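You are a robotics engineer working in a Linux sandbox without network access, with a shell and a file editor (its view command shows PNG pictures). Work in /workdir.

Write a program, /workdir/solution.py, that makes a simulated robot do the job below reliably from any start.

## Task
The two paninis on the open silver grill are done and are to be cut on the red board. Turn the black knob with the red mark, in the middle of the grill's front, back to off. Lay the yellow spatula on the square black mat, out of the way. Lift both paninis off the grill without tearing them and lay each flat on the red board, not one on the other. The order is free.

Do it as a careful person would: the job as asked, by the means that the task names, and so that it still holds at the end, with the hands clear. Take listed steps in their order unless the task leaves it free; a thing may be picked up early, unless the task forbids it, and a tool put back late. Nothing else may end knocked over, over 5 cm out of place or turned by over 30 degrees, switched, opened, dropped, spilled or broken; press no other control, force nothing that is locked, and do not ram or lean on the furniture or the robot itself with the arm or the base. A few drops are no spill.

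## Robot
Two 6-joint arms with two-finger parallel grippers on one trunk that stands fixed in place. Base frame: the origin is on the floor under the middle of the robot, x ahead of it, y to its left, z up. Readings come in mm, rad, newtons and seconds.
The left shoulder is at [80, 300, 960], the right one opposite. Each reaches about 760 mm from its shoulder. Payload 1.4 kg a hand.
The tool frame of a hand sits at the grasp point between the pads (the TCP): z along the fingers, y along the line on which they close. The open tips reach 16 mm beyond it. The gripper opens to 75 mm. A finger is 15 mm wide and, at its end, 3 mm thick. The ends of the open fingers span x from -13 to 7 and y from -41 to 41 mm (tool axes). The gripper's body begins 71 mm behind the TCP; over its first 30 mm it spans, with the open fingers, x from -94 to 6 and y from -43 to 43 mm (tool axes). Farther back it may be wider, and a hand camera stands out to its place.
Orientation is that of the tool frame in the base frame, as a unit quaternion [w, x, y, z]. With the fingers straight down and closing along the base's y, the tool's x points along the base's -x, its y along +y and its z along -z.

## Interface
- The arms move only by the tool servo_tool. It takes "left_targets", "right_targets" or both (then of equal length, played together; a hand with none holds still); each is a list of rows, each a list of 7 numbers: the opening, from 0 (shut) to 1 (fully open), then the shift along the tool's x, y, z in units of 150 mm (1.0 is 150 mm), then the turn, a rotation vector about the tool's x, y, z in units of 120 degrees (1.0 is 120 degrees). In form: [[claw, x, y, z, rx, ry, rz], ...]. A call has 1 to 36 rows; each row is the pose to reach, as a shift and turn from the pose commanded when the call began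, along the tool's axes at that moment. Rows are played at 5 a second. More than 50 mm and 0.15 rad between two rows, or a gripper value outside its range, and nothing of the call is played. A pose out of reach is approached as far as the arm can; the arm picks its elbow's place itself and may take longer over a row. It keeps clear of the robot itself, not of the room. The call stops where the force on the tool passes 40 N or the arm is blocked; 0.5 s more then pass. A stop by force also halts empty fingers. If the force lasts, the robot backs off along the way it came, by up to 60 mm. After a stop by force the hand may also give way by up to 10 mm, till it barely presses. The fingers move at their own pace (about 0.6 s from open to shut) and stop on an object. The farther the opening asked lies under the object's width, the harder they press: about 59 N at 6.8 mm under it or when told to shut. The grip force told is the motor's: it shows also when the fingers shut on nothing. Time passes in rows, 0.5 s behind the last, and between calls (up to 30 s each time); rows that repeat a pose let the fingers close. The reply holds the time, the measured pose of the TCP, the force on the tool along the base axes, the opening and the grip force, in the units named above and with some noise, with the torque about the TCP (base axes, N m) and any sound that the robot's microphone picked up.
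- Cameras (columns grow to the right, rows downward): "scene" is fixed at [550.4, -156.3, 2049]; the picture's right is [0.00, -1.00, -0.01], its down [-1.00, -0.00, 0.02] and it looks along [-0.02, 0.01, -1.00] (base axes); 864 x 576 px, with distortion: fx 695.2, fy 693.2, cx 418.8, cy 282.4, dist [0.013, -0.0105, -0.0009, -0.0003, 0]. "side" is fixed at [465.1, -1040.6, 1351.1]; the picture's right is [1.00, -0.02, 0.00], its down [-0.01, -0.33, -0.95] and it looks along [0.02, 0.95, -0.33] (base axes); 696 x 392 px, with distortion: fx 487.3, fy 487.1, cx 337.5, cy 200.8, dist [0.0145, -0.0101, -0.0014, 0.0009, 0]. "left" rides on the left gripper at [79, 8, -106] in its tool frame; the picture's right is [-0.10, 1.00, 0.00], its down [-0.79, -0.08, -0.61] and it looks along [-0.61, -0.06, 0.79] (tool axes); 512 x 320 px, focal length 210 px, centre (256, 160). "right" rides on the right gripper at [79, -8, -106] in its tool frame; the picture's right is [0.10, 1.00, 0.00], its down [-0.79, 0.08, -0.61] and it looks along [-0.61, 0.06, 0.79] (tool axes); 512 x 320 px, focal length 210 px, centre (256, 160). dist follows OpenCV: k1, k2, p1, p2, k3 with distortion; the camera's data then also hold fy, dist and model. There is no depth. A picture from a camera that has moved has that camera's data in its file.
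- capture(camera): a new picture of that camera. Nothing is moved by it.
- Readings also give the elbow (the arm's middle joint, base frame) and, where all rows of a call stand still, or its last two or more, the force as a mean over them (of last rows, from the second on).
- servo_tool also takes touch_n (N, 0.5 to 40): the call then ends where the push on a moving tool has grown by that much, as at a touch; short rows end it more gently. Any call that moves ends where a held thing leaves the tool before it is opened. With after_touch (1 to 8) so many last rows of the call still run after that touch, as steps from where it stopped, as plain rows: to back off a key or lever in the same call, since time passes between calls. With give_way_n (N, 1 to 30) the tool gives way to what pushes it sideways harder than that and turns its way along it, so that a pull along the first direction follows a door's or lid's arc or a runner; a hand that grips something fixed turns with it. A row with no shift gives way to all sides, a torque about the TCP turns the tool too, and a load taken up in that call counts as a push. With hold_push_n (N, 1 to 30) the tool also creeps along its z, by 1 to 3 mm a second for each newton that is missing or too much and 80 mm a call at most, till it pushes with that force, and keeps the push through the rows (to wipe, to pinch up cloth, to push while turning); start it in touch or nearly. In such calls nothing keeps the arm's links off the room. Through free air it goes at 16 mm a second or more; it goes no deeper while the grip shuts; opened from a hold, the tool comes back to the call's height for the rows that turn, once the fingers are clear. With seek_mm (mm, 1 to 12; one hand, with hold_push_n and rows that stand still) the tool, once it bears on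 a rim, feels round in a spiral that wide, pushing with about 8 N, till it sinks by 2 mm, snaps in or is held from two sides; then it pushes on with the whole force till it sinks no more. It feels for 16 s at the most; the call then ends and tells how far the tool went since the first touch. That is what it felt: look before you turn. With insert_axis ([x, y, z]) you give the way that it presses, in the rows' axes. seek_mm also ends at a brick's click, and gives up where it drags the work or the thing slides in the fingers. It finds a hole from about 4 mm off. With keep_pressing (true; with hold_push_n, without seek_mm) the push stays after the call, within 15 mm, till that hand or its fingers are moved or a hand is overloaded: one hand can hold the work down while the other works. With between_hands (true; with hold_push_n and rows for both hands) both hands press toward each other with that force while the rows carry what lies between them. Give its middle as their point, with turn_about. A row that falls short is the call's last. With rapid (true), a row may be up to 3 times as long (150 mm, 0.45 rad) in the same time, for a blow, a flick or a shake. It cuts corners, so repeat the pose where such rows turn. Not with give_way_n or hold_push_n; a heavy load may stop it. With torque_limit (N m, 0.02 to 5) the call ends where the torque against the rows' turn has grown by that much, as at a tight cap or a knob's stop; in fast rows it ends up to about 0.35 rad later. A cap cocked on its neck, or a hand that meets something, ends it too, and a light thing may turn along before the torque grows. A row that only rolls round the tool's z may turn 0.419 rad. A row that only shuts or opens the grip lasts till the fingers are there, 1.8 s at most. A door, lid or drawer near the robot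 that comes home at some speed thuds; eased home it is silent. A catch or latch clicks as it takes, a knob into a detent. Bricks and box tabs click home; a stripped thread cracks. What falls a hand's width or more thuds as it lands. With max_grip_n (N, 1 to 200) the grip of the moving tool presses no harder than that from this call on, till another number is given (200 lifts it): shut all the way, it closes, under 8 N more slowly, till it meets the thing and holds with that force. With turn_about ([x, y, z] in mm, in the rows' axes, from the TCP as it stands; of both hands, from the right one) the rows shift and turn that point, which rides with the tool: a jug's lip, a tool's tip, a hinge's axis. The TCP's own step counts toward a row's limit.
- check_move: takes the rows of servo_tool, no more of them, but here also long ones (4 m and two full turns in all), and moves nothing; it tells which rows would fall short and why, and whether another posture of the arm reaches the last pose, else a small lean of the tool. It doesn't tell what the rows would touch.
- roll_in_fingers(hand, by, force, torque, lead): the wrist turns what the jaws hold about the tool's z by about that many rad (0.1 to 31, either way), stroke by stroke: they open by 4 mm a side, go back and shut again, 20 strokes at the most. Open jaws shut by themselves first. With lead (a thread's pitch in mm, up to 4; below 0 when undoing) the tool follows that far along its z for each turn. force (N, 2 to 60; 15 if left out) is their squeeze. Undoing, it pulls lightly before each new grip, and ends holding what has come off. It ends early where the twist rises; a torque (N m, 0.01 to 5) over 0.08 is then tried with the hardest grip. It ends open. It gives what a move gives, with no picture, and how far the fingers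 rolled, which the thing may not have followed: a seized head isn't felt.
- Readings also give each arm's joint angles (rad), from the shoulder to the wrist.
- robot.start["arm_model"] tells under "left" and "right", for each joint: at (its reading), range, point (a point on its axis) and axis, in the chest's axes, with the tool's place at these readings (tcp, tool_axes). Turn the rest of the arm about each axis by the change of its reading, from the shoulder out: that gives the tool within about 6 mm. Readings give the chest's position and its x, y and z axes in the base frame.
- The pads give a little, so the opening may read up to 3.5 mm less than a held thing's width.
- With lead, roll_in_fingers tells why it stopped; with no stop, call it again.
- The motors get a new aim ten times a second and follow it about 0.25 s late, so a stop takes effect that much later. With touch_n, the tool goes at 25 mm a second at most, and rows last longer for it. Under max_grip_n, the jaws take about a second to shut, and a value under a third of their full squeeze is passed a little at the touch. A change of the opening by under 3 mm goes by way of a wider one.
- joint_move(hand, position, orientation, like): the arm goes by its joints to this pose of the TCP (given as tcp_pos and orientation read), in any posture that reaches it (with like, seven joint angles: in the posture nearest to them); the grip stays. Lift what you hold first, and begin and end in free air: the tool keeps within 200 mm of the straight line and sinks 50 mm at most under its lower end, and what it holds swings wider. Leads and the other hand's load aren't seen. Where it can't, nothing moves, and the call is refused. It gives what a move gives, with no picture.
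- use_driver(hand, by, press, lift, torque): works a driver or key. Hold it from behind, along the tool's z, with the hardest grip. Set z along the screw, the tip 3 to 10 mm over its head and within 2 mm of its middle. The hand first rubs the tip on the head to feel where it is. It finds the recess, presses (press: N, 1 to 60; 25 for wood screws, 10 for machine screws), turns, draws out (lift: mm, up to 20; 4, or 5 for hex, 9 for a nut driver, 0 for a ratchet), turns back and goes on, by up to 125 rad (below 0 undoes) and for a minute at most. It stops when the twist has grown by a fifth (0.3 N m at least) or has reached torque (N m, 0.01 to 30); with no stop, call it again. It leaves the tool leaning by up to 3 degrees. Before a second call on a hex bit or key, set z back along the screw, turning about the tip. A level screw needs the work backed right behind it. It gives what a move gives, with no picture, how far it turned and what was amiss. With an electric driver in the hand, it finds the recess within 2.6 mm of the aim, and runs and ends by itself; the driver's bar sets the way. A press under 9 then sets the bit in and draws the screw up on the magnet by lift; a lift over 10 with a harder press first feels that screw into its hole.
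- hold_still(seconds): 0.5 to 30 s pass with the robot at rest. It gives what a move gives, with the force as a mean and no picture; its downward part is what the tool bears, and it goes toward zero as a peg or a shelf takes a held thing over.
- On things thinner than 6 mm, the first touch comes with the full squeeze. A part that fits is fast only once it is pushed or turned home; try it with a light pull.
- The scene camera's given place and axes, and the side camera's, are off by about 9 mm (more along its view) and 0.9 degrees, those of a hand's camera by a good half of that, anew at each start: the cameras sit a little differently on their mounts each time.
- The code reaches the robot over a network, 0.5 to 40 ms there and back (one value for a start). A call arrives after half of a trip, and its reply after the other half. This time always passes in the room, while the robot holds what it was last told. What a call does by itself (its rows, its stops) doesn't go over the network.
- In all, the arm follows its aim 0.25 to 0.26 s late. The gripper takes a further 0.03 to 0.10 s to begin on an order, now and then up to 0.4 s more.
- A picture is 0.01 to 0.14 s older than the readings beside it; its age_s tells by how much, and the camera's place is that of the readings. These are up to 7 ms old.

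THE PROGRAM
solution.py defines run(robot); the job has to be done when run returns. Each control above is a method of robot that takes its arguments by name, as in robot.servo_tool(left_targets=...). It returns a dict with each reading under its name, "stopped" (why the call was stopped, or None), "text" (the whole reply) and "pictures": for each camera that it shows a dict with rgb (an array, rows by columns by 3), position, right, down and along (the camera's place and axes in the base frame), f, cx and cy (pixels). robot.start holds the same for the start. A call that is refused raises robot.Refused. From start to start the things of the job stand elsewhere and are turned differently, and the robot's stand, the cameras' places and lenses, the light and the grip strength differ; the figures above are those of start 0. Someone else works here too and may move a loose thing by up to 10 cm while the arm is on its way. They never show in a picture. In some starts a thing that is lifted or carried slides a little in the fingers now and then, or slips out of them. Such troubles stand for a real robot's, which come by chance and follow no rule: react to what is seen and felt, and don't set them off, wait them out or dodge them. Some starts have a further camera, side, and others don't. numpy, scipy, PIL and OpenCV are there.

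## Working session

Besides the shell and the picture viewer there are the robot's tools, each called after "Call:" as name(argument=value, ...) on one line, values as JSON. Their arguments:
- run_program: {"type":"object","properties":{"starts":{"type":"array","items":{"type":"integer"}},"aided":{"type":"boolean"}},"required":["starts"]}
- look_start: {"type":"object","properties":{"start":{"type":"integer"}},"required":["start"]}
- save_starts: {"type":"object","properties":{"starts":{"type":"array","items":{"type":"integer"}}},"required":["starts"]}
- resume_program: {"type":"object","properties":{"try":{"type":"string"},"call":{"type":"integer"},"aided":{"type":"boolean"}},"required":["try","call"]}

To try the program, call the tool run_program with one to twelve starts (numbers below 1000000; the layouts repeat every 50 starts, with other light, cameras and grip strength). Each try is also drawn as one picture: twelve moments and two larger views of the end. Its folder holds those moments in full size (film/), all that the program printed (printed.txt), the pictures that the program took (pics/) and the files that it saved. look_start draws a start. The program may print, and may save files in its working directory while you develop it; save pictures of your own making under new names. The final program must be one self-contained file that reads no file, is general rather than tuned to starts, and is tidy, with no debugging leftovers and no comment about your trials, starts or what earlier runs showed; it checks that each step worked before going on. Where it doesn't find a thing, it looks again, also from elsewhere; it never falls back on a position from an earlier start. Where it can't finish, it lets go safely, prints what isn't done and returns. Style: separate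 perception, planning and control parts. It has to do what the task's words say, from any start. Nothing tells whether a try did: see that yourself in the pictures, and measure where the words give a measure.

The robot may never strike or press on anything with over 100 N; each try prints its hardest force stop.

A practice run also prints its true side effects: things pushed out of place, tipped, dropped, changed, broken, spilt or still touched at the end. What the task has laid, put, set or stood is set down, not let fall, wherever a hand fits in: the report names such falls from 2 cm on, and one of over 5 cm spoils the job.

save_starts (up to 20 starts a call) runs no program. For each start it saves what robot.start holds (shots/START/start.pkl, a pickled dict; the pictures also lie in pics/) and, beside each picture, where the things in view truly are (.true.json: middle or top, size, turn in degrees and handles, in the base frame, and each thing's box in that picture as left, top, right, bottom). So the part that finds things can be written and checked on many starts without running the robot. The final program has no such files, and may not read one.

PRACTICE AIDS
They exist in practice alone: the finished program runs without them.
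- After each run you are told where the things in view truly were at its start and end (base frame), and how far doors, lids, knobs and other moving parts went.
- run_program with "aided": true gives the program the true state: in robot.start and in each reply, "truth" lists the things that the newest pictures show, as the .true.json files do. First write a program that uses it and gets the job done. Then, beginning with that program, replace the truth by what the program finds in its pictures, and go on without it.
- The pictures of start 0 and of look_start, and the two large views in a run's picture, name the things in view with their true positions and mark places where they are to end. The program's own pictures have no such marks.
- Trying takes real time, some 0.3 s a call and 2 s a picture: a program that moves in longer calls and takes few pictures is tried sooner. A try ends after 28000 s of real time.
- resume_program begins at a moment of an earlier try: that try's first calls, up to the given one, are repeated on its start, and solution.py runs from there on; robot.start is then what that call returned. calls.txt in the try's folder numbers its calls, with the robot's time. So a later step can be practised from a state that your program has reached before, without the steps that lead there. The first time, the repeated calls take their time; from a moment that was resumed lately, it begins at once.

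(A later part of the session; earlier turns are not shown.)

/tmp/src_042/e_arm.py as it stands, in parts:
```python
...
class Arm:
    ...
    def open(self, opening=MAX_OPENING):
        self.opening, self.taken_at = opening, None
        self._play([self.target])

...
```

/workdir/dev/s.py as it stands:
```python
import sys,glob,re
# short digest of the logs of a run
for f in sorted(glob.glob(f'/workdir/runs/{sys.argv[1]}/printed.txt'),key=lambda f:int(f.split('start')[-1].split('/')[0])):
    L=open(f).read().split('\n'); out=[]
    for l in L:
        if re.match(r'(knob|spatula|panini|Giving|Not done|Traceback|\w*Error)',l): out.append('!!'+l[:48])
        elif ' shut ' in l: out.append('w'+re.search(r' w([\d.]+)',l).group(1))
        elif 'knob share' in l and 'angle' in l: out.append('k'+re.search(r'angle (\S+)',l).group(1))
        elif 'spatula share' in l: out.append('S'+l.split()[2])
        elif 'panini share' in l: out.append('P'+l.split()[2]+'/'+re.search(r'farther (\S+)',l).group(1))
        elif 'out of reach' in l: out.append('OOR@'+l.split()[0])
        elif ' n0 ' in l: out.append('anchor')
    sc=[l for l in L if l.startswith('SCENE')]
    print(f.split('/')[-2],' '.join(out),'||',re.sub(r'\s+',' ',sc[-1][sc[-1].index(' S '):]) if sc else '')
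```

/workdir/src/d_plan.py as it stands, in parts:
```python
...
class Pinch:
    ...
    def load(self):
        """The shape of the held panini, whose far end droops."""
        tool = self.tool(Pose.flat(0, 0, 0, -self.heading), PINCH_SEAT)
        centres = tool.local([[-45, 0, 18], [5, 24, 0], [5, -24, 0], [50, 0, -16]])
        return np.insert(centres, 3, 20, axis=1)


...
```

Call:
run_program(starts=[450,451,452,453,454,455,456,457,458,459], aided=true)

```text
start 450: the program ran to its end; ended at 88 s after 55 calls; force stops 0; side effects: none; picture: runs/044_start450/film.png
truly, at the start (base frame, mm): function dial middle [512.0, -518.0, 957.0], turned to 80.5 degrees (shut 0.0, open 80.0); high heat spatula middle [550.0, -181.0, 936.0], turned -90.0 degrees; table mat top [571.0, 160.0, 916.0], turned 171.0 degrees; panini middle [620.0, -457.0, 1024.0]; board top [550.0, -180.0, 921.0], turned 0.0 degrees; panini middle [616.0, -590.0, 1024.0]; heat dial middle [512.0, -590.0, 956.0], turned to 216.0 degrees (shut 0.0, open 216.0); table mat middle [571.0, 160.0, 913.0], turned 171.0 degrees; dinner plate middle [550.0, 600.0, 922.0], turned -90.0 degrees; top right drawer unit drawer middle [542.0, -590.0, 778.0], slid to 0.0 (shut 0.0, open 475.0); panini grill middle [650.0, -520.0, 974.0], turned -90.0 degrees; left cabinet drawer middle [542.0, 555.0, 778.0], slid to 0.0 (shut 0.0, open 475.0); plastic board middle [550.0, -180.0, 915.0], turned 0.0 degrees
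truly, at the end (base frame, mm): function dial middle [512.0, -518.0, 957.0], turned to 80.5 degrees (shut 0.0, open 80.0); high heat spatula middle [579.0, 143.0, 932.0], turned -54.0 degrees; table mat top [571.0, 160.0, 916.0], turned 171.0 degrees; panini middle [620.0, -457.0, 1024.0]; board top [550.0, -180.0, 921.0], turned 0.0 degrees; panini middle [616.0, -590.0, 1024.0]; heat dial middle [512.0, -590.0, 956.0], turned to 216.0 degrees (shut 0.0, open 216.0); dinner plate middle [550.0, 600.0, 922.0], turned -90.0 degrees; panini grill middle [650.0, -520.0, 974.0], turned -90.0 degrees; left cabinet drawer middle [542.0, 555.0, 778.0], slid to 0.0 (shut 0.0, open 475.0); top right drawer unit drawer middle [542.0, -590.0, 778.0], slid to 0.0 (shut 0.0, open 475.0); plastic board middle [550.0, -180.0, 915.0], turned 0.0 degrees
truly, parts that move: function dial turns from 0 (shut) to 80 (open) degrees: 80.5 at the start, 80.5 to 80.5 on the way, 80.5 at the end; heat dial turns from 0 (shut) to 216 (open) degrees: 216 at the start, 216 to 216 on the way, 216 at the end; top right drawer unit drawer slides from 0 (shut) to 475 (open) mm: 0 at the start, 0 to 0 on the way, 0 at the end; left cabinet drawer slides from 0 (shut) to 475 (open) mm: 0 at the start, 0 to 0 on the way, 0 at the end; second right drawer unit drawer slides from 0 (shut) to 475 (open) mm: 0 at the start, 0 to 0 on the way, 0 at the end; upper grill plate turns from 0 (shut) to 21 (open) degrees: 2.6 at the start, 2.6 to 2.6 on the way, 2.6 at the end; middle cabinet drawer slides from 0 (shut) to 475 (open) mm: 0 at the start, 0 to 0 on the way, 0 at the end; microwave timer dial turns from 0 (shut) to 300 (open) degrees: 0 at the start, 0 to 0 on the way, 0 at the end
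                                                                                                                                                                                                                                                                                                                                                                                                                                                                                                                                                                                                                                                                                                                                                                                                                                                                                                                                                                                                                                                                                                                                                                                                                                                                                                                                                                                                                                                                                                                                                                                                                                                                                                                                                                                                                                                                                                                                                                                                                                                                                                                                                                                                                                                                                                                                                                                                                                                                                                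                                                                                                 END

start 451: the program ran to its end; ended at 57 s after 29 calls; force stops 0; side effects: none; picture: runs/044_start451/film.png
truly, at the start (base frame, mm): function dial middle [512.0, -518.0, 957.0], turned to 80.5 degrees (shut 0.0, open 80.0); high heat spatula middle [550.0, -181.0, 936.0], turned -90.0 degrees; table mat top [460.0, 221.0, 916.0], turned 169.0 degrees; panini middle [620.0, -457.0, 1024.0]; board top [550.0, -180.0, 921.0], turned 0.0 degrees; panini middle [616.0, -590.0, 1024.0]; table mat middle [460.0, 221.0, 913.0], turned 169.0 degrees; heat dial middle [512.0, -590.0, 956.0], turned to 216.0 degrees (shut 0.0, open 216.0); dinner plate middle [550.0, 600.0, 922.0], turned -90.0 degrees; top right drawer unit drawer middle [542.0, -590.0, 778.0], slid to 0.0 (shut 0.0, open 475.0); panini grill middle [650.0, -520.0, 974.0], turned -90.0 degrees; left cabinet drawer middle [542.0, 555.0, 778.0], slid to 0.0 (shut 0.0, open 475.0); plastic board middle [550.0, -180.0, 915.0], turned 0.0 degrees
truly, at the end (base frame, mm): function dial middle [512.0, -518.0, 957.0], turned to 80.5 degrees (shut 0.0, open 80.0); high heat spatula middle [588.0, -347.0, 929.0], turned -164.0 degrees; table mat top [460.0, 221.0, 916.0], turned 169.0 degrees; panini middle [620.0, -457.0, 1024.0]; board top [550.0, -180.0, 921.0], turned 0.0 degrees; panini middle [616.0, -590.0, 1024.0]; heat dial middle [512.0, -590.0, 956.0], turned to 216.0 degrees (shut 0.0, open 216.0); dinner plate middle [550.0, 600.0, 922.0], turned -90.0 degrees; table mat middle [460.0, 221.0, 913.0], turned 169.0 degrees; left cabinet drawer middle [542.0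, 555.0, 778.0], slid to 0.0 (shut 0.0, open 475.0); panini grill middle [650.0, -520.0, 974.0], turned -90.0 degrees; top right drawer unit drawer middle [542.0, -590.0, 778.0], slid to 0.0 (shut 0.0, open 475.0)
truly, parts that move: function dial turns from 0 (shut) to 80 (open) degrees: 80.5 at the start, 80.5 to 80.5 on the way, 80.5 at the end; heat dial turns from 0 (shut) to 216 (open) degrees: 216 at the start, 216 to 216 on the way, 216 at the end; top right drawer unit drawer slides from 0 (shut) to 475 (open) mm: 0 at the start, 0 to 0 on the way, 0 at the end; left cabinet drawer slides from 0 (shut) to 475 (open) mm: 0 at the start, 0 to 0 on the way, 0 at the end; second right drawer unit drawer slides from 0 (shut) to 475 (open) mm: 0 at the start, 0 to 0 on the way, 0 at the end; upper grill plate turns from 0 (shut) to 21 (open) degrees: 2.6 at the start, 2.6 to 2.6 on the way, 2.6 at the end; middle cabinet drawer slides from 0 (shut) to 475 (open) mm: 0 at the start, 0 to 0 on the way, 0 at the end
                                                                                                                                                                                                                                                                                                                                                                                                                                                                                                                                                                                                                                                                                                                                                                                                                                                                                                                                                                                                                                                                                                                                                                                                                                                                                                                                                                                                                    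                                                                                                                                                                                                                                                                                                                                                                                                                                                                                                                                                                                                                                                                                                                                                                                                                                                                                                                                                                                                                                                                                                                                                                             END

start 452: the program ran to its end; ended at 86 s after 54 calls; force stops 0; side effects: none; picture: runs/044_start452/film.png
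truly, at the start (base frame, mm): function dial middle [512.0, -518.0, 957.0], turned to 80.5 degrees (shut 0.0, open 80.0); high heat spatula middle [550.0, -181.0, 936.0], turned -90.0 degrees; table mat top [484.0, 194.0, 916.0], turned -160.0 degrees; panini middle [620.0, -457.0, 1024.0]; board top [550.0, -180.0, 921.0], turned 0.0 degrees; panini middle [616.0, -590.0, 1024.0]; table mat middle [484.0, 194.0, 913.0], turned -160.0 degrees; heat dial middle [512.0, -590.0, 956.0], turned to 216.0 degrees (shut 0.0, open 216.0); dinner plate middle [550.0, 600.0, 922.0], turned -90.0 degrees; top right drawer unit drawer middle [542.0, -590.0, 778.0], slid to 0.0 (shut 0.0, open 475.0); panini grill middle [650.0, -520.0, 974.0], turned -90.0 degrees; left cabinet drawer middle [542.0, 555.0, 778.0], slid to 0.0 (shut 0.0, open 475.0); plastic board middle [550.0, -180.0, 915.0], turned 0.0 degrees
truly, at the end (base frame, mm): function dial middle [512.0, -518.0, 957.0], turned to 80.5 degrees (shut 0.0, open 80.0); high heat spatula middle [473.0, 184.0, 932.0], turned -26.0 degrees; table mat top [484.0, 194.0, 916.0], turned -160.0 degrees; panini middle [620.0, -457.0, 1024.0]; board top [550.0, -180.0, 921.0], turned 0.0 degrees; panini middle [616.0, -590.0, 1024.0]; heat dial middle [512.0, -590.0, 956.0], turned to 216.0 degrees (shut 0.0, open 216.0); dinner plate middle [550.0, 600.0, 922.0], turned -90.0 degrees; panini grill middle [650.0, -520.0, 974.0], turned -90.0 degrees; top right drawer unit drawer middle [542.0, -590.0, 778.0], slid to 0.0 (shut 0.0, open 475.0); table mat middle [484.0, 194.0, 913.0], turned -160.0 degrees; drip drawer middle [660.0, -632.0, 929.0], slid to 0.0 (shut 0.0, open 95.0)
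truly, parts that move: function dial turns from 0 (shut) to 80 (open) degrees: 80.5 at the start, 80.5 to 80.5 on the way, 80.5 at the end; heat dial turns from 0 (shut) to 216 (open) degrees: 216 at the start, 216 to 216 on the way, 216 at the end; top right drawer unit drawer slides from 0 (shut) to 475 (open) mm: 0 at the start, 0 to 0 on the way, 0 at the end; left cabinet drawer slides from 0 (shut) to 475 (open) mm: 0 at the start, 0 to 0 on the way, 0 at the end; drip drawer slides from 0 (shut) to 95 (open) mm: 0 at the start, 0 to 0 on the way, 0 at the end; second right drawer unit drawer slides from 0 (shut) to 475 (open) mm: 0 at the start, 0 to 0 on the way, 0 at the end; upper grill plate turns from 0 (shut) to 21 (open) degrees: 2.6 at the start, 2.6 to 2.6 on the way, 2.6 at the end; middle cabinet drawer slides from 0 (shut) to 475 (open) mm: 0 at the start, 0 to 0 on the way, 0 at the end
                                                                                                                                                                                                                                                                                                                                                                                                                                                                                                                                                                                                                                                                                                                                                                                                                                                                                                                                                                                                                                                                                                                                                                                                                                                                                                                                                                                                                                                                                                                                       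                                                                                                                                                                                                                                                                                                                                                                                                                                                                                                                                                                                                                                                                                                                                                                                                                                                                                                                                                                                                                                                          END

start 453: the program ran to its end; ended at 63 s after 37 calls; force stops 0; side effects: none; picture: runs/044_start453/film.png
truly, at the start (base frame, mm): function dial middle [512.0, -518.0, 957.0], turned to 80.5 degrees (shut 0.0, open 80.0); high heat spatula middle [550.0, -181.0, 936.0], turned -90.0 degrees; table mat top [518.0, 241.0, 916.0], turned -91.0 degrees; panini middle [620.0, -457.0, 1024.0]; board top [550.0, -180.0, 921.0], turned 0.0 degrees; panini middle [616.0, -590.0, 1024.0]; table mat middle [518.0, 241.0, 913.0], turned -91.0 degrees; heat dial middle [512.0, -590.0, 956.0], turned to 216.0 degrees (shut 0.0, open 216.0); dinner plate middle [550.0, 600.0, 922.0], turned -90.0 degrees; top right drawer unit drawer middle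 [542.0, -590.0, 778.0], slid to 0.0 (shut 0.0, open 475.0); panini grill middle [650.0, -520.0, 974.0], turned -90.0 degrees; left cabinet drawer middle [542.0, 555.0, 778.0], slid to 0.0 (shut 0.0, open 475.0); plastic board middle [550.0, -180.0, 915.0], turned 0.0 degrees
truly, at the end (base frame, mm): function dial middle [512.0, -518.0, 957.0], turned to 80.5 degrees (shut 0.0, open 80.0); high heat spatula middle [512.0, 242.0, 932.0], turned -51.0 degrees; table mat top [518.0, 241.0, 916.0], turned -91.0 degrees; panini middle [620.0, -457.0, 1024.0]; board top [551.0, -181.0, 921.0], turned 0.0 degrees; panini middle [616.0, -590.0, 1024.0]; heat dial middle [512.0, -590.0, 956.0], turned to 216.0 degrees (shut 0.0, open 216.0); dinner plate middle [550.0, 600.0, 922.0], turned -90.0 degrees; panini grill middle [650.0, -520.0, 974.0], turned -90.0 degrees; table mat middle [518.0, 241.0, 913.0], turned -91.0 degrees; top right drawer unit drawer middle [542.0, -590.0, 778.0], slid to 0.0 (shut 0.0, open 475.0); drip drawer middle [660.0, -632.0, 929.0], slid to 0.0 (shut 0.0, open 95.0)
truly, parts that move: function dial turns from 0 (shut) to 80 (open) degrees: 80.5 at the start, 80.5 to 80.5 on the way, 80.5 at the end; heat dial turns from 0 (shut) to 216 (open) degrees: 216 at the start, 216 to 216 on the way, 216 at the end; top right drawer unit drawer slides from 0 (shut) to 475 (open) mm: 0 at the start, 0 to 0 on the way, 0 at the end; left cabinet drawer slides from 0 (shut) to 475 (open) mm: 0 at the start, 0 to 0 on the way, 0 at the end; drip drawer slides from 0 (shut) to 95 (open) mm: 0 at the start, 0 to 0 on the way, 0 at the end; second right drawer unit drawer slides from 0 (shut) to 475 (open) mm: 0 at the start, 0 to 0 on the way,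 0 at the end; upper grill plate turns from 0 (shut) to 21 (open) degrees: 2.6 at the start, 2.6 to 2.6 on the way, 2.6 at the end; middle cabinet drawer slides from 0 (shut) to 475 (open) mm: 0 at the start, 0 to 0 on the way, 0 at the end
                                                                                                                                                                                                                                                                                                                                                                                                                                                                                                                                                                                                                                                                                                                                                                                                                                                                                                                                                                                                                                                                                                                                                                                                                                                                                                                                                                                                                                                                                                                                                                                                                                                                                                                                                                                                                                                                                                                                                                                                                                                                                                                                                                                                                                               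                                                                                                                                                                                                                                                                                                                                                  END

start 454: the program ran to its end; ended at 128 s after 74 calls; force stops 0; side effects: none; picture: runs/044_start454/film.png
truly, at the start (base frame, mm): function dial middle [512.0, -518.0, 957.0], turned to 80.5 degrees (shut 0.0, open 80.0); high heat spatula middle [550.0, -181.0, 936.0], turned -90.0 degrees; table mat top [472.0, 156.0, 916.0], turned -8.0 degrees; panini middle [620.0, -457.0, 1024.0]; board top [550.0, -180.0, 921.0], turned 0.0 degrees; panini middle [616.0, -590.0, 1024.0]; table mat middle [472.0, 156.0, 913.0], turned -8.0 degrees; heat dial middle [512.0, -590.0, 956.0], turned to 216.0 degrees (shut 0.0, open 216.0); dinner plate middle [550.0, 600.0, 922.0], turned -90.0 degrees; top right drawer unit drawer middle [542.0, -590.0, 778.0], slid to 0.0 (shut 0.0, open 475.0); panini grill middle [650.0, -520.0, 974.0], turned -90.0 degrees; left cabinet drawer middle [542.0, 555.0, 778.0], slid to 0.0 (shut 0.0, open 475.0); plastic board middle [550.0, -180.0, 915.0], turned 0.0 degrees
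truly, at the end (base frame, mm): function dial middle [512.0, -518.0, 957.0], turned to 80.5 degrees (shut 0.0, open 80.0); high heat spatula middle [465.0, 179.0, 935.0], turned 131.0 degrees; table mat top [474.0, 156.0, 916.0], turned -7.0 degrees; panini middle [620.0, -457.0, 1024.0]; board top [550.0, -180.0, 921.0], turned 0.0 degrees; panini middle [616.0, -590.0, 1024.0]; heat dial middle [512.0, -590.0, 956.0], turned to 216.0 degrees (shut 0.0, open 216.0); dinner plate middle [550.0, 600.0, 922.0], turned -90.0 degrees; panini grill middle [650.0, -520.0, 974.0], turned -90.0 degrees; left cabinet drawer middle [542.0, 555.0, 778.0], slid to 0.0 (shut 0.0, open 475.0); top right drawer unit drawer middle [542.0, -590.0, 778.0], slid to 0.0 (shut 0.0, open 475.0); table mat middle [474.0, 156.0, 913.0], turned -7.0 degrees
truly, parts that move: function dial turns from 0 (shut) to 80 (open) degrees: 80.5 at the start, 80.5 to 80.5 on the way, 80.5 at the end; heat dial turns from 0 (shut) to 216 (open) degrees: 216 at the start, 216 to 216 on the way, 216 at the end; top right drawer unit drawer slides from 0 (shut) to 475 (open) mm: 0 at the start, 0 to 0 on the way, 0 at the end; left cabinet drawer slides from 0 (shut) to 475 (open) mm: 0 at the start, 0 to 0 on the way, 0 at the end; second right drawer unit drawer slides from 0 (shut) to 475 (open) mm: 0 at the start, 0 to 0 on the way, 0 at the end; upper grill plate turns from 0 (shut) to 21 (open) degrees: 2.6 at the start, 2.6 to 2.6 on the way, 2.6 at the end; middle cabinet drawer slides from 0 (shut) to 475 (open) mm: 0 at the start, 0 to 0 on the way, 0 at the end; microwave timer dial turns from 0 (shut) to 300 (open) degrees: 0 at the start, 0 to 0 on the way, 0 at the end
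                                                                                                                                                                                                                                                                                                                                                                                                                                                                                                                                                                                                                                                                                                                                                                                                                                                                                                                                                                                                                                                                                                                                                                                                                                                                                                                                                                                                                                                                                                                                                                                                                                                                                                                                                                                                                                                                                                                                                                                                                                                                                                                                                                                                                                                                                                                                                                                                                                                                                                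                                                                                                 END

start 455: the program ran to its end; ended at 92 s after 56 calls; force stops 0; side effects: none; picture: runs/044_start455/film.png
truly, at the start (base frame, mm): function dial middle [512.0, -468.0, 957.0], turned to 80.5 degrees (shut 0.0, open 80.0); high heat spatula middle [550.0, -131.0, 936.0], turned -90.0 degrees; table mat top [539.0, 251.0, 916.0], turned 48.0 degrees; panini middle [620.0, -407.0, 1024.0]; board top [550.0, -130.0, 921.0], turned 0.0 degrees; panini middle [616.0, -540.0, 1024.0]; table mat middle [539.0, 251.0, 913.0], turned 48.0 degrees; heat dial middle [512.0, -540.0, 956.0], turned to 216.0 degrees (shut 0.0, open 216.0); top right drawer unit drawer middle [542.0, -540.0, 778.0], slid to 0.0 (shut 0.0, open 475.0); panini grill middle [650.0, -470.0, 974.0], turned -90.0 degrees; middle cabinet drawer middle [542.0, 35.0, 778.0], slid to 0.0 (shut 0.0, open 475.0); dinner plate middle [550.0, 650.0, 922.0], turned -90.0 degrees
truly, at the end (base frame, mm): function dial middle [512.0, -468.0, 957.0], turned to 80.5 degrees (shut 0.0, open 80.0); high heat spatula middle [536.0, 237.0, 932.0], turned -89.0 degrees; table mat top [539.0, 251.0, 916.0], turned 48.0 degrees; panini middle [620.0, -407.0, 1024.0]; board top [550.0, -130.0, 921.0], turned 0.0 degrees; panini middle [616.0, -540.0, 1024.0]; heat dial middle [512.0, -540.0, 956.0], turned to 216.0 degrees (shut 0.0, open 216.0); panini grill middle [650.0, -470.0, 974.0], turned -90.0 degrees; top right drawer unit drawer middle [542.0, -540.0, 778.0], slid to 0.0 (shut 0.0, open 475.0); table mat middle [539.0, 251.0, 913.0], turned 48.0 degrees
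truly, parts that move: function dial turns from 0 (shut) to 80 (open) degrees: 80.5 at the start, 80.5 to 80.5 on the way, 80.5 at the end; heat dial turns from 0 (shut) to 216 (open) degrees: 216 at the start, 216 to 216 on the way, 216 at the end; top right drawer unit drawer slides from 0 (shut) to 475 (open) mm: 0 at the start, 0 to 0 on the way, 0 at the end; middle cabinet drawer slides from 0 (shut) to 475 (open) mm: 0 at the start, 0 to 0 on the way, 0 at the end; second right drawer unit drawer slides from 0 (shut) to 475 (open) mm: 0 at the start, 0 to 0 on the way, 0 at the end; upper grill plate turns from 0 (shut) to 21 (open) degrees: 2.6 at the start, 2.6 to 2.6 on the way, 2.6 at the end; left cabinet drawer slides from 0 (shut) to 475 (open) mm: 0 at the start, 0 to 0 on the way, 0 at the end; microwave timer dial turns from 0 (shut) to 300 (open) degrees: 0 at the start, 0 to 0 on the way, 0 at the end
                                                                                                                                                                                                                                                                                                                                                                                                                                                                                                                                                                                                                                                                                                                                                                                                                                                                                                                                                                                                                                                                                                                                                                                                                                                                                                                                                                                                                                                                                                                         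                                                                                                                                                                                                                                                                                                                                                                                                                                                                                                                                                                                                                                                                                                                                                                                                                                                                                                                                                                                                                                                                        END

start 456: the program ran to its end; ended at 84 s after 51 calls; force stops 0; side effects: none; picture: runs/044_start456/film.png
truly, at the start (base frame, mm): function dial middle [512.0, -518.0, 957.0], turned to 80.5 degrees (shut 0.0, open 80.0); high heat spatula middle [550.0, -181.0, 936.0], turned -90.0 degrees; table mat top [531.0, 213.0, 916.0], turned 135.0 degrees; panini middle [620.0, -457.0, 1024.0]; board top [550.0, -180.0, 921.0], turned 0.0 degrees; panini middle [616.0, -590.0, 1024.0]; table mat middle [531.0, 213.0, 913.0], turned 135.0 degrees; heat dial middle [512.0, -590.0, 956.0], turned to 216.0 degrees (shut 0.0, open 216.0); dinner plate middle [550.0, 600.0, 922.0], turned -90.0 degrees; top right drawer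 unit drawer middle [542.0, -590.0, 778.0], slid to 0.0 (shut 0.0, open 475.0); panini grill middle [650.0, -520.0, 974.0], turned -90.0 degrees; left cabinet drawer middle [542.0, 555.0, 778.0], slid to 0.0 (shut 0.0, open 475.0); plastic board middle [550.0, -180.0, 915.0], turned 0.0 degrees
truly, at the end (base frame, mm): function dial middle [512.0, -518.0, 957.0], turned to 80.5 degrees (shut 0.0, open 80.0); high heat spatula middle [532.0, 201.0, 932.0], turned -1.0 degrees; table mat top [536.0, 205.0, 916.0], turned 135.0 degrees; panini middle [620.0, -457.0, 1024.0]; board top [550.0, -180.0, 921.0], turned 0.0 degrees; panini middle [616.0, -590.0, 1024.0]; heat dial middle [512.0, -590.0, 956.0], turned to 216.0 degrees (shut 0.0, open 216.0); panini grill middle [650.0, -520.0, 974.0], turned -90.0 degrees; top right drawer unit drawer middle [542.0, -590.0, 778.0], slid to 0.0 (shut 0.0, open 475.0); table mat middle [536.0, 205.0, 913.0], turned 135.0 degrees; plastic board middle [550.0, -180.0, 915.0], turned 0.0 degrees
truly, parts that move: function dial turns from 0 (shut) to 80 (open) degrees: 80.5 at the start, 80.5 to 80.5 on the way, 80.5 at the end; heat dial turns from 0 (shut) to 216 (open) degrees: 216 at the start, 216 to 216 on the way, 216 at the end; top right drawer unit drawer slides from 0 (shut) to 475 (open) mm: 0 at the start, 0 to 0 on the way, 0 at the end; left cabinet drawer slides from 0 (shut) to 475 (open) mm: 0 at the start, 0 to 0 on the way, 0 at the end; second right drawer unit drawer slides from 0 (shut) to 475 (open) mm: 0 at the start, 0 to 0 on the way, 0 at the end; upper grill plate turns from 0 (shut) to 21 (open) degrees: 2.6 at the start, 2.6 to 2.6 on the way, 2.6 at the end; middle cabinet drawer slides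 from 0 (shut) to 475 (open) mm: 0 at the start, 0 to 0 on the way, 0 at the end; microwave timer dial turns from 0 (shut) to 300 (open) degrees: 0 at the start, 0 to 0 on the way, 0 at the end
                                                                                                                                                                                                                                                                                                                                                                                                                                                                                                                                                                                                                                                                                                                                                                                                                                                                                                                                                                                                                                                                                                                                                                                                                                                                                                                                                                                                                                                                                                                                                                                                                                                                                                                                                                                                                                                                                                                                                                                                                                                                                                                                                                                                                                                                                              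                                                                                                                                                                                                                                                                                                   END

start 457: the program ran to its end; ended at 56 s after 36 calls; force stops 0; side effects: none; picture: runs/044_start457/film.png
truly, at the start (base frame, mm): function dial middle [512.0, -518.0, 957.0], turned to 80.5 degrees (shut 0.0, open 80.0); high heat spatula middle [550.0, -181.0, 936.0], turned -90.0 degrees; table mat top [483.0, 168.0, 916.0], turned 89.0 degrees; panini middle [620.0, -457.0, 1024.0]; board top [550.0, -180.0, 921.0], turned 0.0 degrees; panini middle [616.0, -590.0, 1024.0]; table mat middle [483.0, 168.0, 913.0], turned 89.0 degrees; heat dial middle [512.0, -590.0, 956.0], turned to 216.0 degrees (shut 0.0, open 216.0); dinner plate middle [550.0, 600.0, 922.0], turned -90.0 degrees; top right drawer unit drawer middle [542.0, -590.0, 778.0], slid to 0.0 (shut 0.0, open 475.0); panini grill middle [650.0, -520.0, 974.0], turned -90.0 degrees; left cabinet drawer middle [542.0, 555.0, 778.0], slid to 0.0 (shut 0.0, open 475.0); plastic board middle [550.0, -180.0, 915.0], turned 0.0 degrees
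truly, at the end (base frame, mm): function dial middle [512.0, -518.0, 957.0], turned to 80.5 degrees (shut 0.0, open 80.0); high heat spatula middle [479.0, 161.0, 932.0], turned -45.0 degrees; table mat top [483.0, 168.0, 916.0], turned 89.0 degrees; panini middle [620.0, -457.0, 1024.0]; board top [550.0, -180.0, 921.0], turned 0.0 degrees; panini middle [616.0, -590.0, 1024.0]; heat dial middle [512.0, -590.0, 956.0], turned to 216.0 degrees (shut 0.0, open 216.0); dinner plate middle [550.0, 600.0, 922.0], turned -90.0 degrees; panini grill middle [650.0, -520.0, 974.0], turned -90.0 degrees; top right drawer unit drawer middle [542.0, -590.0, 778.0], slid to 0.0 (shut 0.0, open 475.0); table mat middle [483.0, 168.0, 913.0], turned 89.0 degrees; drip drawer middle [660.0, -632.0, 929.0], slid to 0.0 (shut 0.0, open 95.0); plastic board middle [550.0, -180.0, 915.0], turned 0.0 degrees
truly, parts that move: function dial turns from 0 (shut) to 80 (open) degrees: 80.5 at the start, 80.5 to 80.5 on the way, 80.5 at the end; heat dial turns from 0 (shut) to 216 (open) degrees: 216 at the start, 216 to 216 on the way, 216 at the end; top right drawer unit drawer slides from 0 (shut) to 475 (open) mm: 0 at the start, 0 to 0 on the way, 0 at the end; left cabinet drawer slides from 0 (shut) to 475 (open) mm: 0 at the start, 0 to 0 on the way, 0 at the end; drip drawer slides from 0 (shut) to 95 (open) mm: 0 at the start, 0 to 0 on the way, 0 at the end; second right drawer unit drawer slides from 0 (shut) to 475 (open) mm: 0 at the start, 0 to 0 on the way, 0 at the end; upper grill plate turns from 0 (shut) to 21 (open) degrees: 2.6 at the start, 2.6 to 2.6 on the way, 2.6 at the end; middle cabinet drawer slides from 0 (shut) to 475 (open) mm: 0 at the start, 0 to 0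 on the way, 0 at the end
                                                                                                                                                                                                                                                                                                                                                                                                                                                                                                                                                                                                                                                                                                                                                                                                                                                                                                                                                                                                                                                                                                                                                                                                                                                                                                                                                                                                                                                                                                                                                                                                                                                                                                                                                                                                                                                                                                                                                                                                                                                                                                                                                                                                                                                                                                                                                                                                                                                                      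                                                                                                                           END

start 458: the program ran to its end; ended at 83 s after 50 calls; force stops 0; side effects: none; picture: runs/044_start458/film.png
truly, at the start (base frame, mm): function dial middle [512.0, -518.0, 957.0], turned to 80.5 degrees (shut 0.0, open 80.0); high heat spatula middle [550.0, -181.0, 936.0], turned -90.0 degrees; table mat top [572.0, 245.0, 916.0], turned -75.0 degrees; panini middle [620.0, -457.0, 1024.0]; board top [550.0, -180.0, 921.0], turned 0.0 degrees; panini middle [616.0, -590.0, 1024.0]; table mat middle [572.0, 245.0, 913.0], turned -75.0 degrees; heat dial middle [512.0, -590.0, 956.0], turned to 216.0 degrees (shut 0.0, open 216.0); dinner plate middle [550.0, 600.0, 922.0], turned -90.0 degrees; top right drawer unit drawer middle [542.0, -590.0, 778.0], slid to 0.0 (shut 0.0, open 475.0); panini grill middle [650.0, -520.0, 974.0], turned -90.0 degrees; left cabinet drawer middle [542.0, 555.0, 778.0], slid to 0.0 (shut 0.0, open 475.0); plastic board middle [550.0, -180.0, 915.0], turned 0.0 degrees
truly, at the end (base frame, mm): function dial middle [512.0, -518.0, 957.0], turned to 80.5 degrees (shut 0.0, open 80.0); high heat spatula middle [566.0, 247.0, 932.0], turned -31.0 degrees; table mat top [572.0, 245.0, 916.0], turned -75.0 degrees; panini middle [620.0, -457.0, 1024.0]; board top [550.0, -180.0, 921.0], turned 0.0 degrees; panini middle [616.0, -590.0, 1024.0]; heat dial middle [512.0, -590.0, 956.0], turned to 216.0 degrees (shut 0.0, open 216.0); dinner plate middle [550.0, 600.0, 922.0], turned -90.0 degrees; left cabinet drawer middle [542.0, 555.0, 778.0], slid to 0.0 (shut 0.0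, open 475.0); panini grill middle [650.0, -520.0, 974.0], turned -90.0 degrees; top right drawer unit drawer middle [542.0, -590.0, 778.0], slid to 0.0 (shut 0.0, open 475.0); table mat middle [572.0, 245.0, 913.0], turned -75.0 degrees
truly, parts that move: function dial turns from 0 (shut) to 80 (open) degrees: 80.5 at the start, 80.5 to 80.5 on the way, 80.5 at the end; heat dial turns from 0 (shut) to 216 (open) degrees: 216 at the start, 216 to 216 on the way, 216 at the end; top right drawer unit drawer slides from 0 (shut) to 475 (open) mm: 0 at the start, 0 to 0 on the way, 0 at the end; left cabinet drawer slides from 0 (shut) to 475 (open) mm: 0 at the start, 0 to 0 on the way, 0 at the end; second right drawer unit drawer slides from 0 (shut) to 475 (open) mm: 0 at the start, 0 to 0 on the way, 0 at the end; upper grill plate turns from 0 (shut) to 21 (open) degrees: 2.6 at the start, 2.6 to 2.6 on the way, 2.6 at the end; middle cabinet drawer slides from 0 (shut) to 475 (open) mm: 0 at the start, 0 to 0 on the way, 0 at the end; microwave timer dial turns from 0 (shut) to 300 (open) degrees: 0 at the start, 0 to 0 on the way, 0 at the end
                                                                                                                                                                                                                                                                                                                                                                                                                                                                                                                                                                                                                                                                                                                                                                                                                                                                                                                                                                                                                                                                                                                                                                                                                                                                           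                                                                                                                                                                                                                                                                                                                                                                                                                                                                                                                                                                                                                                                                                                                                                                                                                                                                                                                                                                                                                                                                                                                                                                                                                                                                                                                      END

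start 459: the program ran to its end; ended at 96 s after 58 calls; force stops 0; side effects: none; picture: runs/044_start459/film.png
truly, at the start (base frame, mm): function dial middle [512.0, -518.0, 957.0], turned to 80.5 degrees (shut 0.0, open 80.0); high heat spatula middle [550.0, -181.0, 936.0], turned -90.0 degrees; table mat top [483.0, 174.0, 916.0], turned 91.0 degrees; panini middle [620.0, -457.0, 1024.0]; board top [550.0, -180.0, 921.0], turned 0.0 degrees; panini middle [616.0, -590.0, 1024.0]; table mat middle [483.0, 174.0, 913.0], turned 91.0 degrees; heat dial middle [512.0, -590.0, 956.0], turned to 216.0 degrees (shut 0.0, open 216.0); dinner plate middle [550.0, 600.0, 922.0], turned -90.0 degrees; top right drawer unit drawer middle [542.0, -590.0, 778.0], slid to 0.0 (shut 0.0, open 475.0); panini grill middle [650.0, -520.0, 974.0], turned -90.0 degrees; left cabinet drawer middle [542.0, 555.0, 778.0], slid to 0.0 (shut 0.0, open 475.0); plastic board middle [550.0, -180.0, 915.0], turned 0.0 degrees
truly, at the end (base frame, mm): function dial middle [512.0, -518.0, 957.0], turned to 80.5 degrees (shut 0.0, open 80.0); high heat spatula middle [513.0, 149.0, 933.0], turned -55.0 degrees; table mat top [484.0, 173.0, 916.0], turned 91.0 degrees; panini middle [620.0, -457.0, 1024.0]; board top [553.0, -180.0, 921.0], turned 0.0 degrees; panini middle [616.0, -590.0, 1024.0]; heat dial middle [512.0, -590.0, 956.0], turned to 216.0 degrees (shut 0.0, open 216.0); dinner plate middle [550.0, 600.0, 922.0], turned -90.0 degrees; panini grill middle [650.0, -520.0, 974.0], turned -90.0 degrees; left cabinet drawer middle [542.0, 555.0, 778.0], slid to 0.0 (shut 0.0, open 475.0); top right drawer unit drawer middle [542.0, -590.0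, 778.0], slid to 0.0 (shut 0.0, open 475.0); table mat middle [484.0, 173.0, 913.0], turned 91.0 degrees; plastic board middle [553.0, -180.0, 915.0], turned 0.0 degrees
truly, parts that move: function dial turns from 0 (shut) to 80 (open) degrees: 80.5 at the start, 80.5 to 80.5 on the way, 80.5 at the end; heat dial turns from 0 (shut) to 216 (open) degrees: 216 at the start, 216 to 216 on the way, 216 at the end; top right drawer unit drawer slides from 0 (shut) to 475 (open) mm: 0 at the start, 0 to 0 on the way, 0 at the end; left cabinet drawer slides from 0 (shut) to 475 (open) mm: 0 at the start, 0 to 0 on the way, 0 at the end; second right drawer unit drawer slides from 0 (shut) to 475 (open) mm: 0 at the start, 0 to 0 on the way, 0 at the end; upper grill plate turns from 0 (shut) to 21 (open) degrees: 2.6 at the start, 2.6 to 2.6 on the way, 2.6 at the end; middle cabinet drawer slides from 0 (shut) to 475 (open) mm: 0 at the start, 0 to 0 on the way, 0 at the end; grill lid turns from 0 (shut) to 90 (open) degrees: 90 at the start, 90 to 90 on the way, 90 at the end
                                                                                                                                                                                                                                                                                                                                                                                                                                                                                                                                                                                                                                                                                                                                                                                                                                                                                                                                                                                                                                                                                                                                                                                                                                                                                                                                                      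                                                                                                                                                                                                                                                                                                                                                                                                                                                                                                                                                                                                                                                                                                                                                                                                                                                                                                                                                                                                                                                                                                                                                                                                                                           END
```

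```bash
cd /workdir; python3 dev/s.py '044_*' | cut -c1-330; for s in 450 451 452 453 454 455 456 457 458 459; do echo -n "$s: "; grep -A4 'PROBE share' runs/044_start$s/printed.txt | grep -o 'S[0-9][-0-9,./]*' | tail -1; done
```

```text
044_start450 k80.0 S92/64/59/37 w17.9 !!spatula: PROBE drop S90/65/47/44 w18.7 S88/87/86/34 w18.7 !!Not done: the paninis are not both on the board. ||  S [578 129 916]126 15 [('[ 620 -596 1004]-55', -340), ('[ 622 -464 1004]-34', -197)]
044_start451 k84.0 S96/55/61/32 w17.6 !!spatula: PROBE drop !!spatula: no hand can take it to the mat !!spatula: no hand can take it to the mat !!spatula: no hand can take it to the mat !!spatula: no hand can take it to the mat !!spatula: no hand can take it to the mat !!spatula: no hand can take it to the mat !!spatula: no hand
044_start452 k83.0 S99/67/91/34 w19.0 !!spatula: PROBE drop S95/53/69/35 w18.2 S85/69/67/12 w19.2 !!Not done: the paninis are not both on the board. ||  S [472 176 916]154 16 [('[ 615 -588 1004]-54', -344), ('[ 616 -454 1004]-35', -198)]
044_start453 k82.0 S99/53/66/35 w18.1 !!spatula: PROBE drop S97/80/44/65 w20.5 !!Not done: the paninis are not both on the board. ||  S [514 237 916]129 16 [('[ 615 -587 1004]-55', -341), ('[ 618 -453 1004]-35', -196)]
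044_start454 k82.0 S85/57/65/16 w8.1 !!spatula: PROBE drop S39/44/86/61 !!spatula: it has rolled over and needs another ho S72/77/79/39 w17.6 S59/67/96/50 w0.0 w0.0 !!spatula: the fingers missed it S57/75/97/48 w13.3 !!Not done: the paninis are not both on the board. ||  S [468 174 916]-50 22 [('[ 616 -589 1004]-55', -347), ('[ 
044_start455 k83.0 S90/55/80/38 w16.9 !!spatula: PROBE drop S86/56/41/44 w17.4 S69/65/63/73 w19.7 !!Not done: the paninis are not both on the board. ||  S [531 232 916]92 20 [('[ 615 -538 1004]-55', -346), ('[ 616 -403 1004]-35', -199)]
044_start456 k84.0 S100/66/83/5 w18.6 !!spatula: PROBE drop S96/69/62/33 w18.6 S97/76/57/59 w18.9 !!Not done: the paninis are not both on the board. ||  S [528 195 916]179 15 [('[ 612 -597 1004]-55', -347), ('[ 615 -463 1004]-33', -201)]
044_start457 k84.0 S99/70/75/29 w17.8 !!spatula: PROBE drop S98/80/70/64 w20.0 !!Not done: the paninis are not both on the board. ||  S [481 149 916]135 17 [('[ 613 -461 1004]-36', -198), ('[ 609 -596 1004]-54', -345)]
044_start458 k86.0 S100/67/82/30 w18.1 !!spatula: stopped in row 7 (right hand): the held anchor S100/63/60/36 w17.3 !!spatula: PROBE drop S93/65/62/44 w19.8 !!Not done: the paninis are not both on the board. ||  S [564 247 916]151 13 [('[ 616 -589 1004]-54', -345), ('[ 618 -455 1004]-34', -199)]
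044_start459 k85.0 S100/44/69/32 w18.0 !!spatula: stopped in row 7 (right hand): the held anchor S37/57/48/74 !!spatula: it has rolled over and needs another ho S50/87/69/84 w14.4 S87/95/32/88 w14.4 !!Not done: the paninis are not both on the board. ||  S [511 129 916]128 -7 [('[ 621 -601 1004]-55', -344), ('[ 623 -467 1004]-35'
450: S522,-91,934/-82.0/1
451: S512,-71,996/-109.0/25
452: S501,-98,934/-71.0/1
453: S480,-49,931/-44.0/2
454: S479,-15,927/-5.0/129
455: S501,-74,937/-88.0/0
456: S488,-92,934/-85.0/6
457: S479,-6,934/-68.0/1
458: S467,-52,931/-60.0/2
459: S595,-157,938/-82.0/129
```

```bash
cd /workdir; grep -m3 SCENE runs/044_start451/printed.txt | cut -c1-120; grep -A7 'PROBE share' runs/044_start451/printed.txt | cut -c1-170; sed -n '/needs another/,$p' runs/044_start454/printed.txt | grep -v travel | cut -c1-150 | tail -n +4 | head -52; python3 - <<'E'
import cv2, numpy as np, pickle, glob
ims=[]
for s in (451,454,459):
    f=sorted(glob.glob(f'/workdir/runs/044_start{s}/c*_scene.pkl'))[-1]
    ims.append(cv2.cvtColor(np.array(pickle.load(open(f,'rb'))['pictures']['scene']['rgb']),cv2.COLOR_RGB2BGR)[100:460,150:760])
cv2.imwrite('/workdir/view/a.png',np.hstack(ims))
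E
```

```text
SCENE G [ 642 -509 1004]1 B [ 542 -174  921]1 M [446 224 916]-10 S [ 544 -174  921]91 -385 [('[ 620 -580 1004]-54', -343
SCENE G [ 642 -509 1004]1 B [ 542 -174  921]1 M [446 224 916]-10 S [ 586 -342  910]14 -456 [('[ 620 -580 1004]-54', -343
SCENE G [ 642 -509 1004]1 B [ 542 -174  921]1 M [446 224 916]-10 S [ 586 -342  910]13 -456 [('[ 620 -580 1004]-54', -343
PROBE share 0.48911812565138835 (45.47759946954511, 75.00256476836009)
30.6 r _lossy n33 p[ 512  -80 1017] e[ 0.6  0.3 -2.7] 0.7d F[ 0 -1  2] M[ 2 13  2] w17.6 g28.5 S502,-68,1028/-84.0/73  
31.7 r open n1 p[ 512  -80 1016] e[ 0.6  0.2 -2.9] 0.7d F[ 1 -1  1] M[-2  5  1] w74.8 g0.2 S513,-71,996/-110.0/25  
spatula: PROBE drop
32.5 r open n1 p[ 512  -80 1016] e[ 0.5  0.2 -2.9] 0.8d F[0 1 1] M[5 5 0] w74.8 g0.4 S512,-71,996/-109.0/25  
33.6 r move n3 p[ 481  -92 1031] e[ 1.9  0.4 -5.2] 0.7d F[ 3  1 -3] M[10 -6  4] w74.8 g0.2 S478,-84,1011/-98.0/31  
39.7 r travel n27 p[ 271 -499 1057] e[ 0.8  1.2 -3.1] 0.8d F[-3  4 -5] M[-11  -1   4] w74.8 g0.0 S588,-347,929/-164.0/146  
   pic c05_scene
   pic c07_scene
SCENE G [ 641 -515 1004]0 B [ 549 -178  921]-0 M [472 155 916]-8 S [480 -16 910]176 -68 [('[ 616 -589 1004]-55', -348), ('[ 617 -453 1004]-36', -199)]
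   pic c08_right
   spatula share 72/77/79/39 [-11.6   7.3  -5.7]
55.0 r move n3 p[538 -18 944] e[ 2.1 -2.6  3.4] 0.4d F[7 7 3] M[-7  5 -8] w47.5 g0.0 S479,-14,927/-6.0/130  
55.7 r settle n1 p[535 -15 942] e[-0.6 -0.1  1.6] 0.2d F[-1  0  1] M[0 5 8] w47.5 g0.1 S479,-13,927/-9.0/129  
57.4 r move n6 p[562 -15 933] e[ 2.   5.9 16.7] 3.1d F[-6 -4  1] M[ 3 -3 -3] w47.5 g0.0 S483,-7,927/-14.0/134 M475,155,913  
   pic c09_right
58.6 r shut n2 p[563 -18 938] e[ 3.1  3.6 21.8] 2.7d F[-4 -3  3] M[-14  40   6] w17.6 g54.1 S484,-4,932/-12.0/108 A550,-180,915 M475,156,913  
60.5 r move n7 p[554 -24 959] e[-0.4  0.1 -1.9] 0.5d F[-6 -4 -3] M[4 0 4] w17.6 g53.9 S474,-9,956/-12.0/109  
   pic c10_scene
   hover [-0.3 -0.5  0. ] [2.4 0.6 0. ]
66.9 r settle n1 p[497 141 978] e[0.  0.9 1.6] 0.4d F[-7 -7 -2] M[ 3 -1  0] w17.6 g54.4 S458,78,974/55.0/111  
68.8 r move n7 p[503 149 943] e[6.1 8.9 9. ] 2.5d F[9 8 5] M[-60  38 -15] w17.6 g53.7 S464,85,936/55.0/111  
69.8 r open n1 p[502 147 942] e[4.9 7.7 7.7] 2.0d F[2 1 0] M[ 3 -2 -8] w47.7 g0.0 S459,88,933/54.0/131  
71.1 r move n3 p[500 145 994] e[2.8 5.1 8. ] 1.5d F[-7 -8 -2] M[ 7 -7 -6] w47.7 g0.0   
   pic c11_scene
SCENE G [ 641 -516 1004]0 B [ 549 -179  921]-0 M [474 156 916]-7 S [462  87 916]-126 -75 [('[ 616 -589 1004]-55', -347), ('[ 617 -454 1004]-35', -199)
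   pic c12_left
   spatula share 59/67/96/50 [-4.3 -1.4  3.7]
85.2 l move n2 p[502 167 962] e[-0.1  0.  -4.9] 0.8d F[ 8 -2  2] M[ -3  12 -10] w48.1 g0.2   
85.9 l settle n1 p[502 167 967] e[-0.   0.4  0.3] 0.2d F[ 5 -2  0] M[-2  8 -1] w48.1 g0.0   
87.6 l move n6 p[510 162 945] e[ 1.   0.4 11.9] 1.3d F[2 0 3] M[ 0  7 -3] w48.1 g0.0   
   pic c13_left
88.8 l shut n2 p[514 161 948] e[ 4.6 -1.  14.7] 2.3d F[1 1 2] M[-2 -3  1] w0.0 g40.4 S516,59,934/63.0/146  
89.9 l open n1 p[512 162 944] e[ 2.4  0.2 11.2] 1.7d F[-1  0  0] M[-3  0  1] w48.2 g0.0 S521,57,933/64.0/134  
90.7 l move n1 p[512 162 939] e[ 1.2  0.7 12. ] 1.5d F[0 1 2] M[ 5  5 -3] w48.2 g0.2   
   pic c14_left
92.0 l shut n2 p[511 162 938] e[ 1.1  0.9 11. ] 1.4d F[0 1 1] M[-2  1 -4] w0.0 g41.9   
93.2 l open n1 p[511 162 937] e[ 0.9  0.8 10. ] 1.2d F[0 0 1] M[-1 -2 -5] w48.4 g0.1   
spatula: the fingers missed it
94.1 l open n1 p[512 161 938] e[ 1.5  0.1 10.6] 1.4d F[1 0 2] M[-3  9 -5] w75.1 g0.1 M474,156,913  
95.3 l move n3 p[504 166 977] e[ 0.5  0.2 -3.8] 0.5d F[-2  1 -3] M[-3 -7  3] w75.1 g0.2   
   pic c15_scene
SCENE G [ 641 -515 1004]0 B [ 549 -179  921]-0 M [474 156 916]-7 S [526  56 913]-116 -104 [('[ 616 -589 1004]-55', -347), ('[ 618 -454 1004]-35', -199
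   pic c16_left
   spatula share 57/75/97/48 [-7.4 -8.8  3.3]
109.0 l move n2 p[544 137 957] e[ 0.2  0.6 -5.8] 0.9d F[ 7 -3  2] M[ 0 12 -4] w48.1 g0.0   
109.7 l settle n1 p[543 136 961] e[-0.3  0.4 -1.1] 0.4d F[ 8 -3  2] M[-2 10 -7] w48.1 g0.1   
111.4 l move n6 p[554 131 943] e[-0.7 -0.6 12.9] 1.4d F[1 0 2] M[ 1 11 -4] w48.1 g0.0   
   pic c17_left
112.6 l shut n2 p[556 131 941] e[ 1.5 -0.6 11.6] 1.7d F[-1  1  0] M[-2  5 -1] w13.3 g54.1 S543,50,938/71.0/126  
114.5 l move n7 p[553 134 973] e[-2.1  2.2 -1.7] 0.6d F[-10   5  -5] M[ 5 -7  3] w13.3 g54.6 S538,52,969/71.0/124  
   pic c18_scene
   hover [-0.1  0.2  0. ] [-0.1  0.2  0. ]
120.2 l settle n1 p[411 240 979] e[-1.   0.7 -0.3] 0.2d F[-2  0 -2] M[-3 -7  0] w13.3 g54.6 S469,185,977/131.0/124  
122.2 l move n7 p[411 241 946] e[-0.7  1.7  9.2] 0.6d F[ 1 -1  2] M[ 4 13  2] w13.3 g53.8 S469,187,945/131.0/124  
123.1 l open n1 p[412 241 946] e[0.1 1.7 8.8] 1.0d F[0 0 2] M[ 1 12 -3] w48.4 g0.0 S459,172,934/130.0/149  
124.2 l move n3 p[412 242 989] e[ 0.5  2.  -0.1] 0.5d F[-3  1 -3] M[-10  -7  -3] w48.4 g0.0 S465,179,935/131.0/174  
   pic c19_scene
SCENE G [ 641 -515 1004]0 B [ 549 -179  921]-0 M [474 156 916]-8 S [468 174 916]-50 22 [('[ 616 -589 1004]-55', -347), ('[ 618 -454 1004]-35', -199)]
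Not done: the paninis are not both on the board.
```

View /workdir/view/a.png

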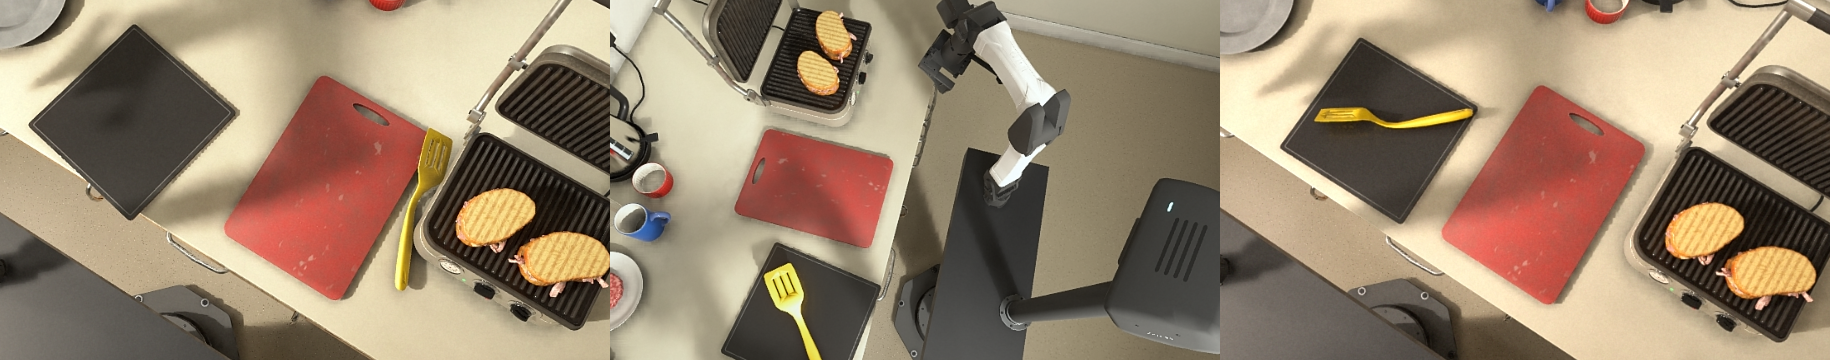

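```bash
cd /workdir; cat > dev/hp.py <<'E'
import cv2, numpy as np, pickle, sys
from scipy.spatial.transform import Rotation
ims=[]
for a in sys.argv[1:]:
    run,n=a.split(':'); import glob
    f=glob.glob(f'/workdir/runs/{run}/c{int(n):02d}_*.pkl')[0]; r=pickle.load(open(f,'rb')); h=list(r['pictures'])[0]
    im=cv2.resize(cv2.cvtColor(np.array(r['pictures'][h]['rgb']),cv2.COLOR_RGB2BGR),(512,320)); cv2.putText(im,a,(5,20),0,0.6,(255,255,0),2); ims.append(im)
    if h!='scene':
        q=r['reading'][h+'_orientation']; R=Rotation.from_quat([q[1],q[2],q[3],q[0]]).as_matrix()
        print(a,h,r['reading'][h+'_tcp_pos'],'lean',np.degrees(np.arcsin(R[2,1])).round(),'tilt',np.degrees(np.arcsin(R[2,0])).round(), [(t['centre'],t['yaw'],t['tilt']) for t in r.get('truth',[]) if 'spatula' in t['name']][:1])
while len(ims)%3: ims.append(0*ims[0])
cv2.imwrite('/workdir/view/a.png',np.vstack([np.hstack(ims[i:i+3]) for i in range(0,len(ims),3)]))
E
python3 dev/hp.py 044_start454:8 044_start454:9 044_start454:12 044_start454:13 044_start454:16 044_start454:17
```

```text
044_start454:8 right [541.2, -18.4, 978.1] lean -7.0 tilt -44.0 [([479.0, -15.0, 927.0], -5.0, 129)]
044_start454:9 right [561.5, -15.4, 932.8] lean -5.0 tilt -47.0 [([483.0, -7.0, 927.0], -14.0, 134)]
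044_start454:12 left [506.8, 168.2, 999.7] lean 14.0 tilt -0.0 [([459.0, 88.0, 933.0], 54.0, 131)]
044_start454:13 left [510.1, 162.5, 944.7] lean 15.0 tilt 0.0 [([459.0, 88.0, 933.0], 54.0, 131)]
044_start454:16 left [550.7, 146.7, 998.9] lean 21.0 tilt -0.0 [([521.0, 57.0, 933.0], 64.0, 134)]
044_start454:17 left [554.1, 130.7, 942.6] lean 22.0 tilt 0.0 [([521.0, 57.0, 933.0], 64.0, 134)]
```

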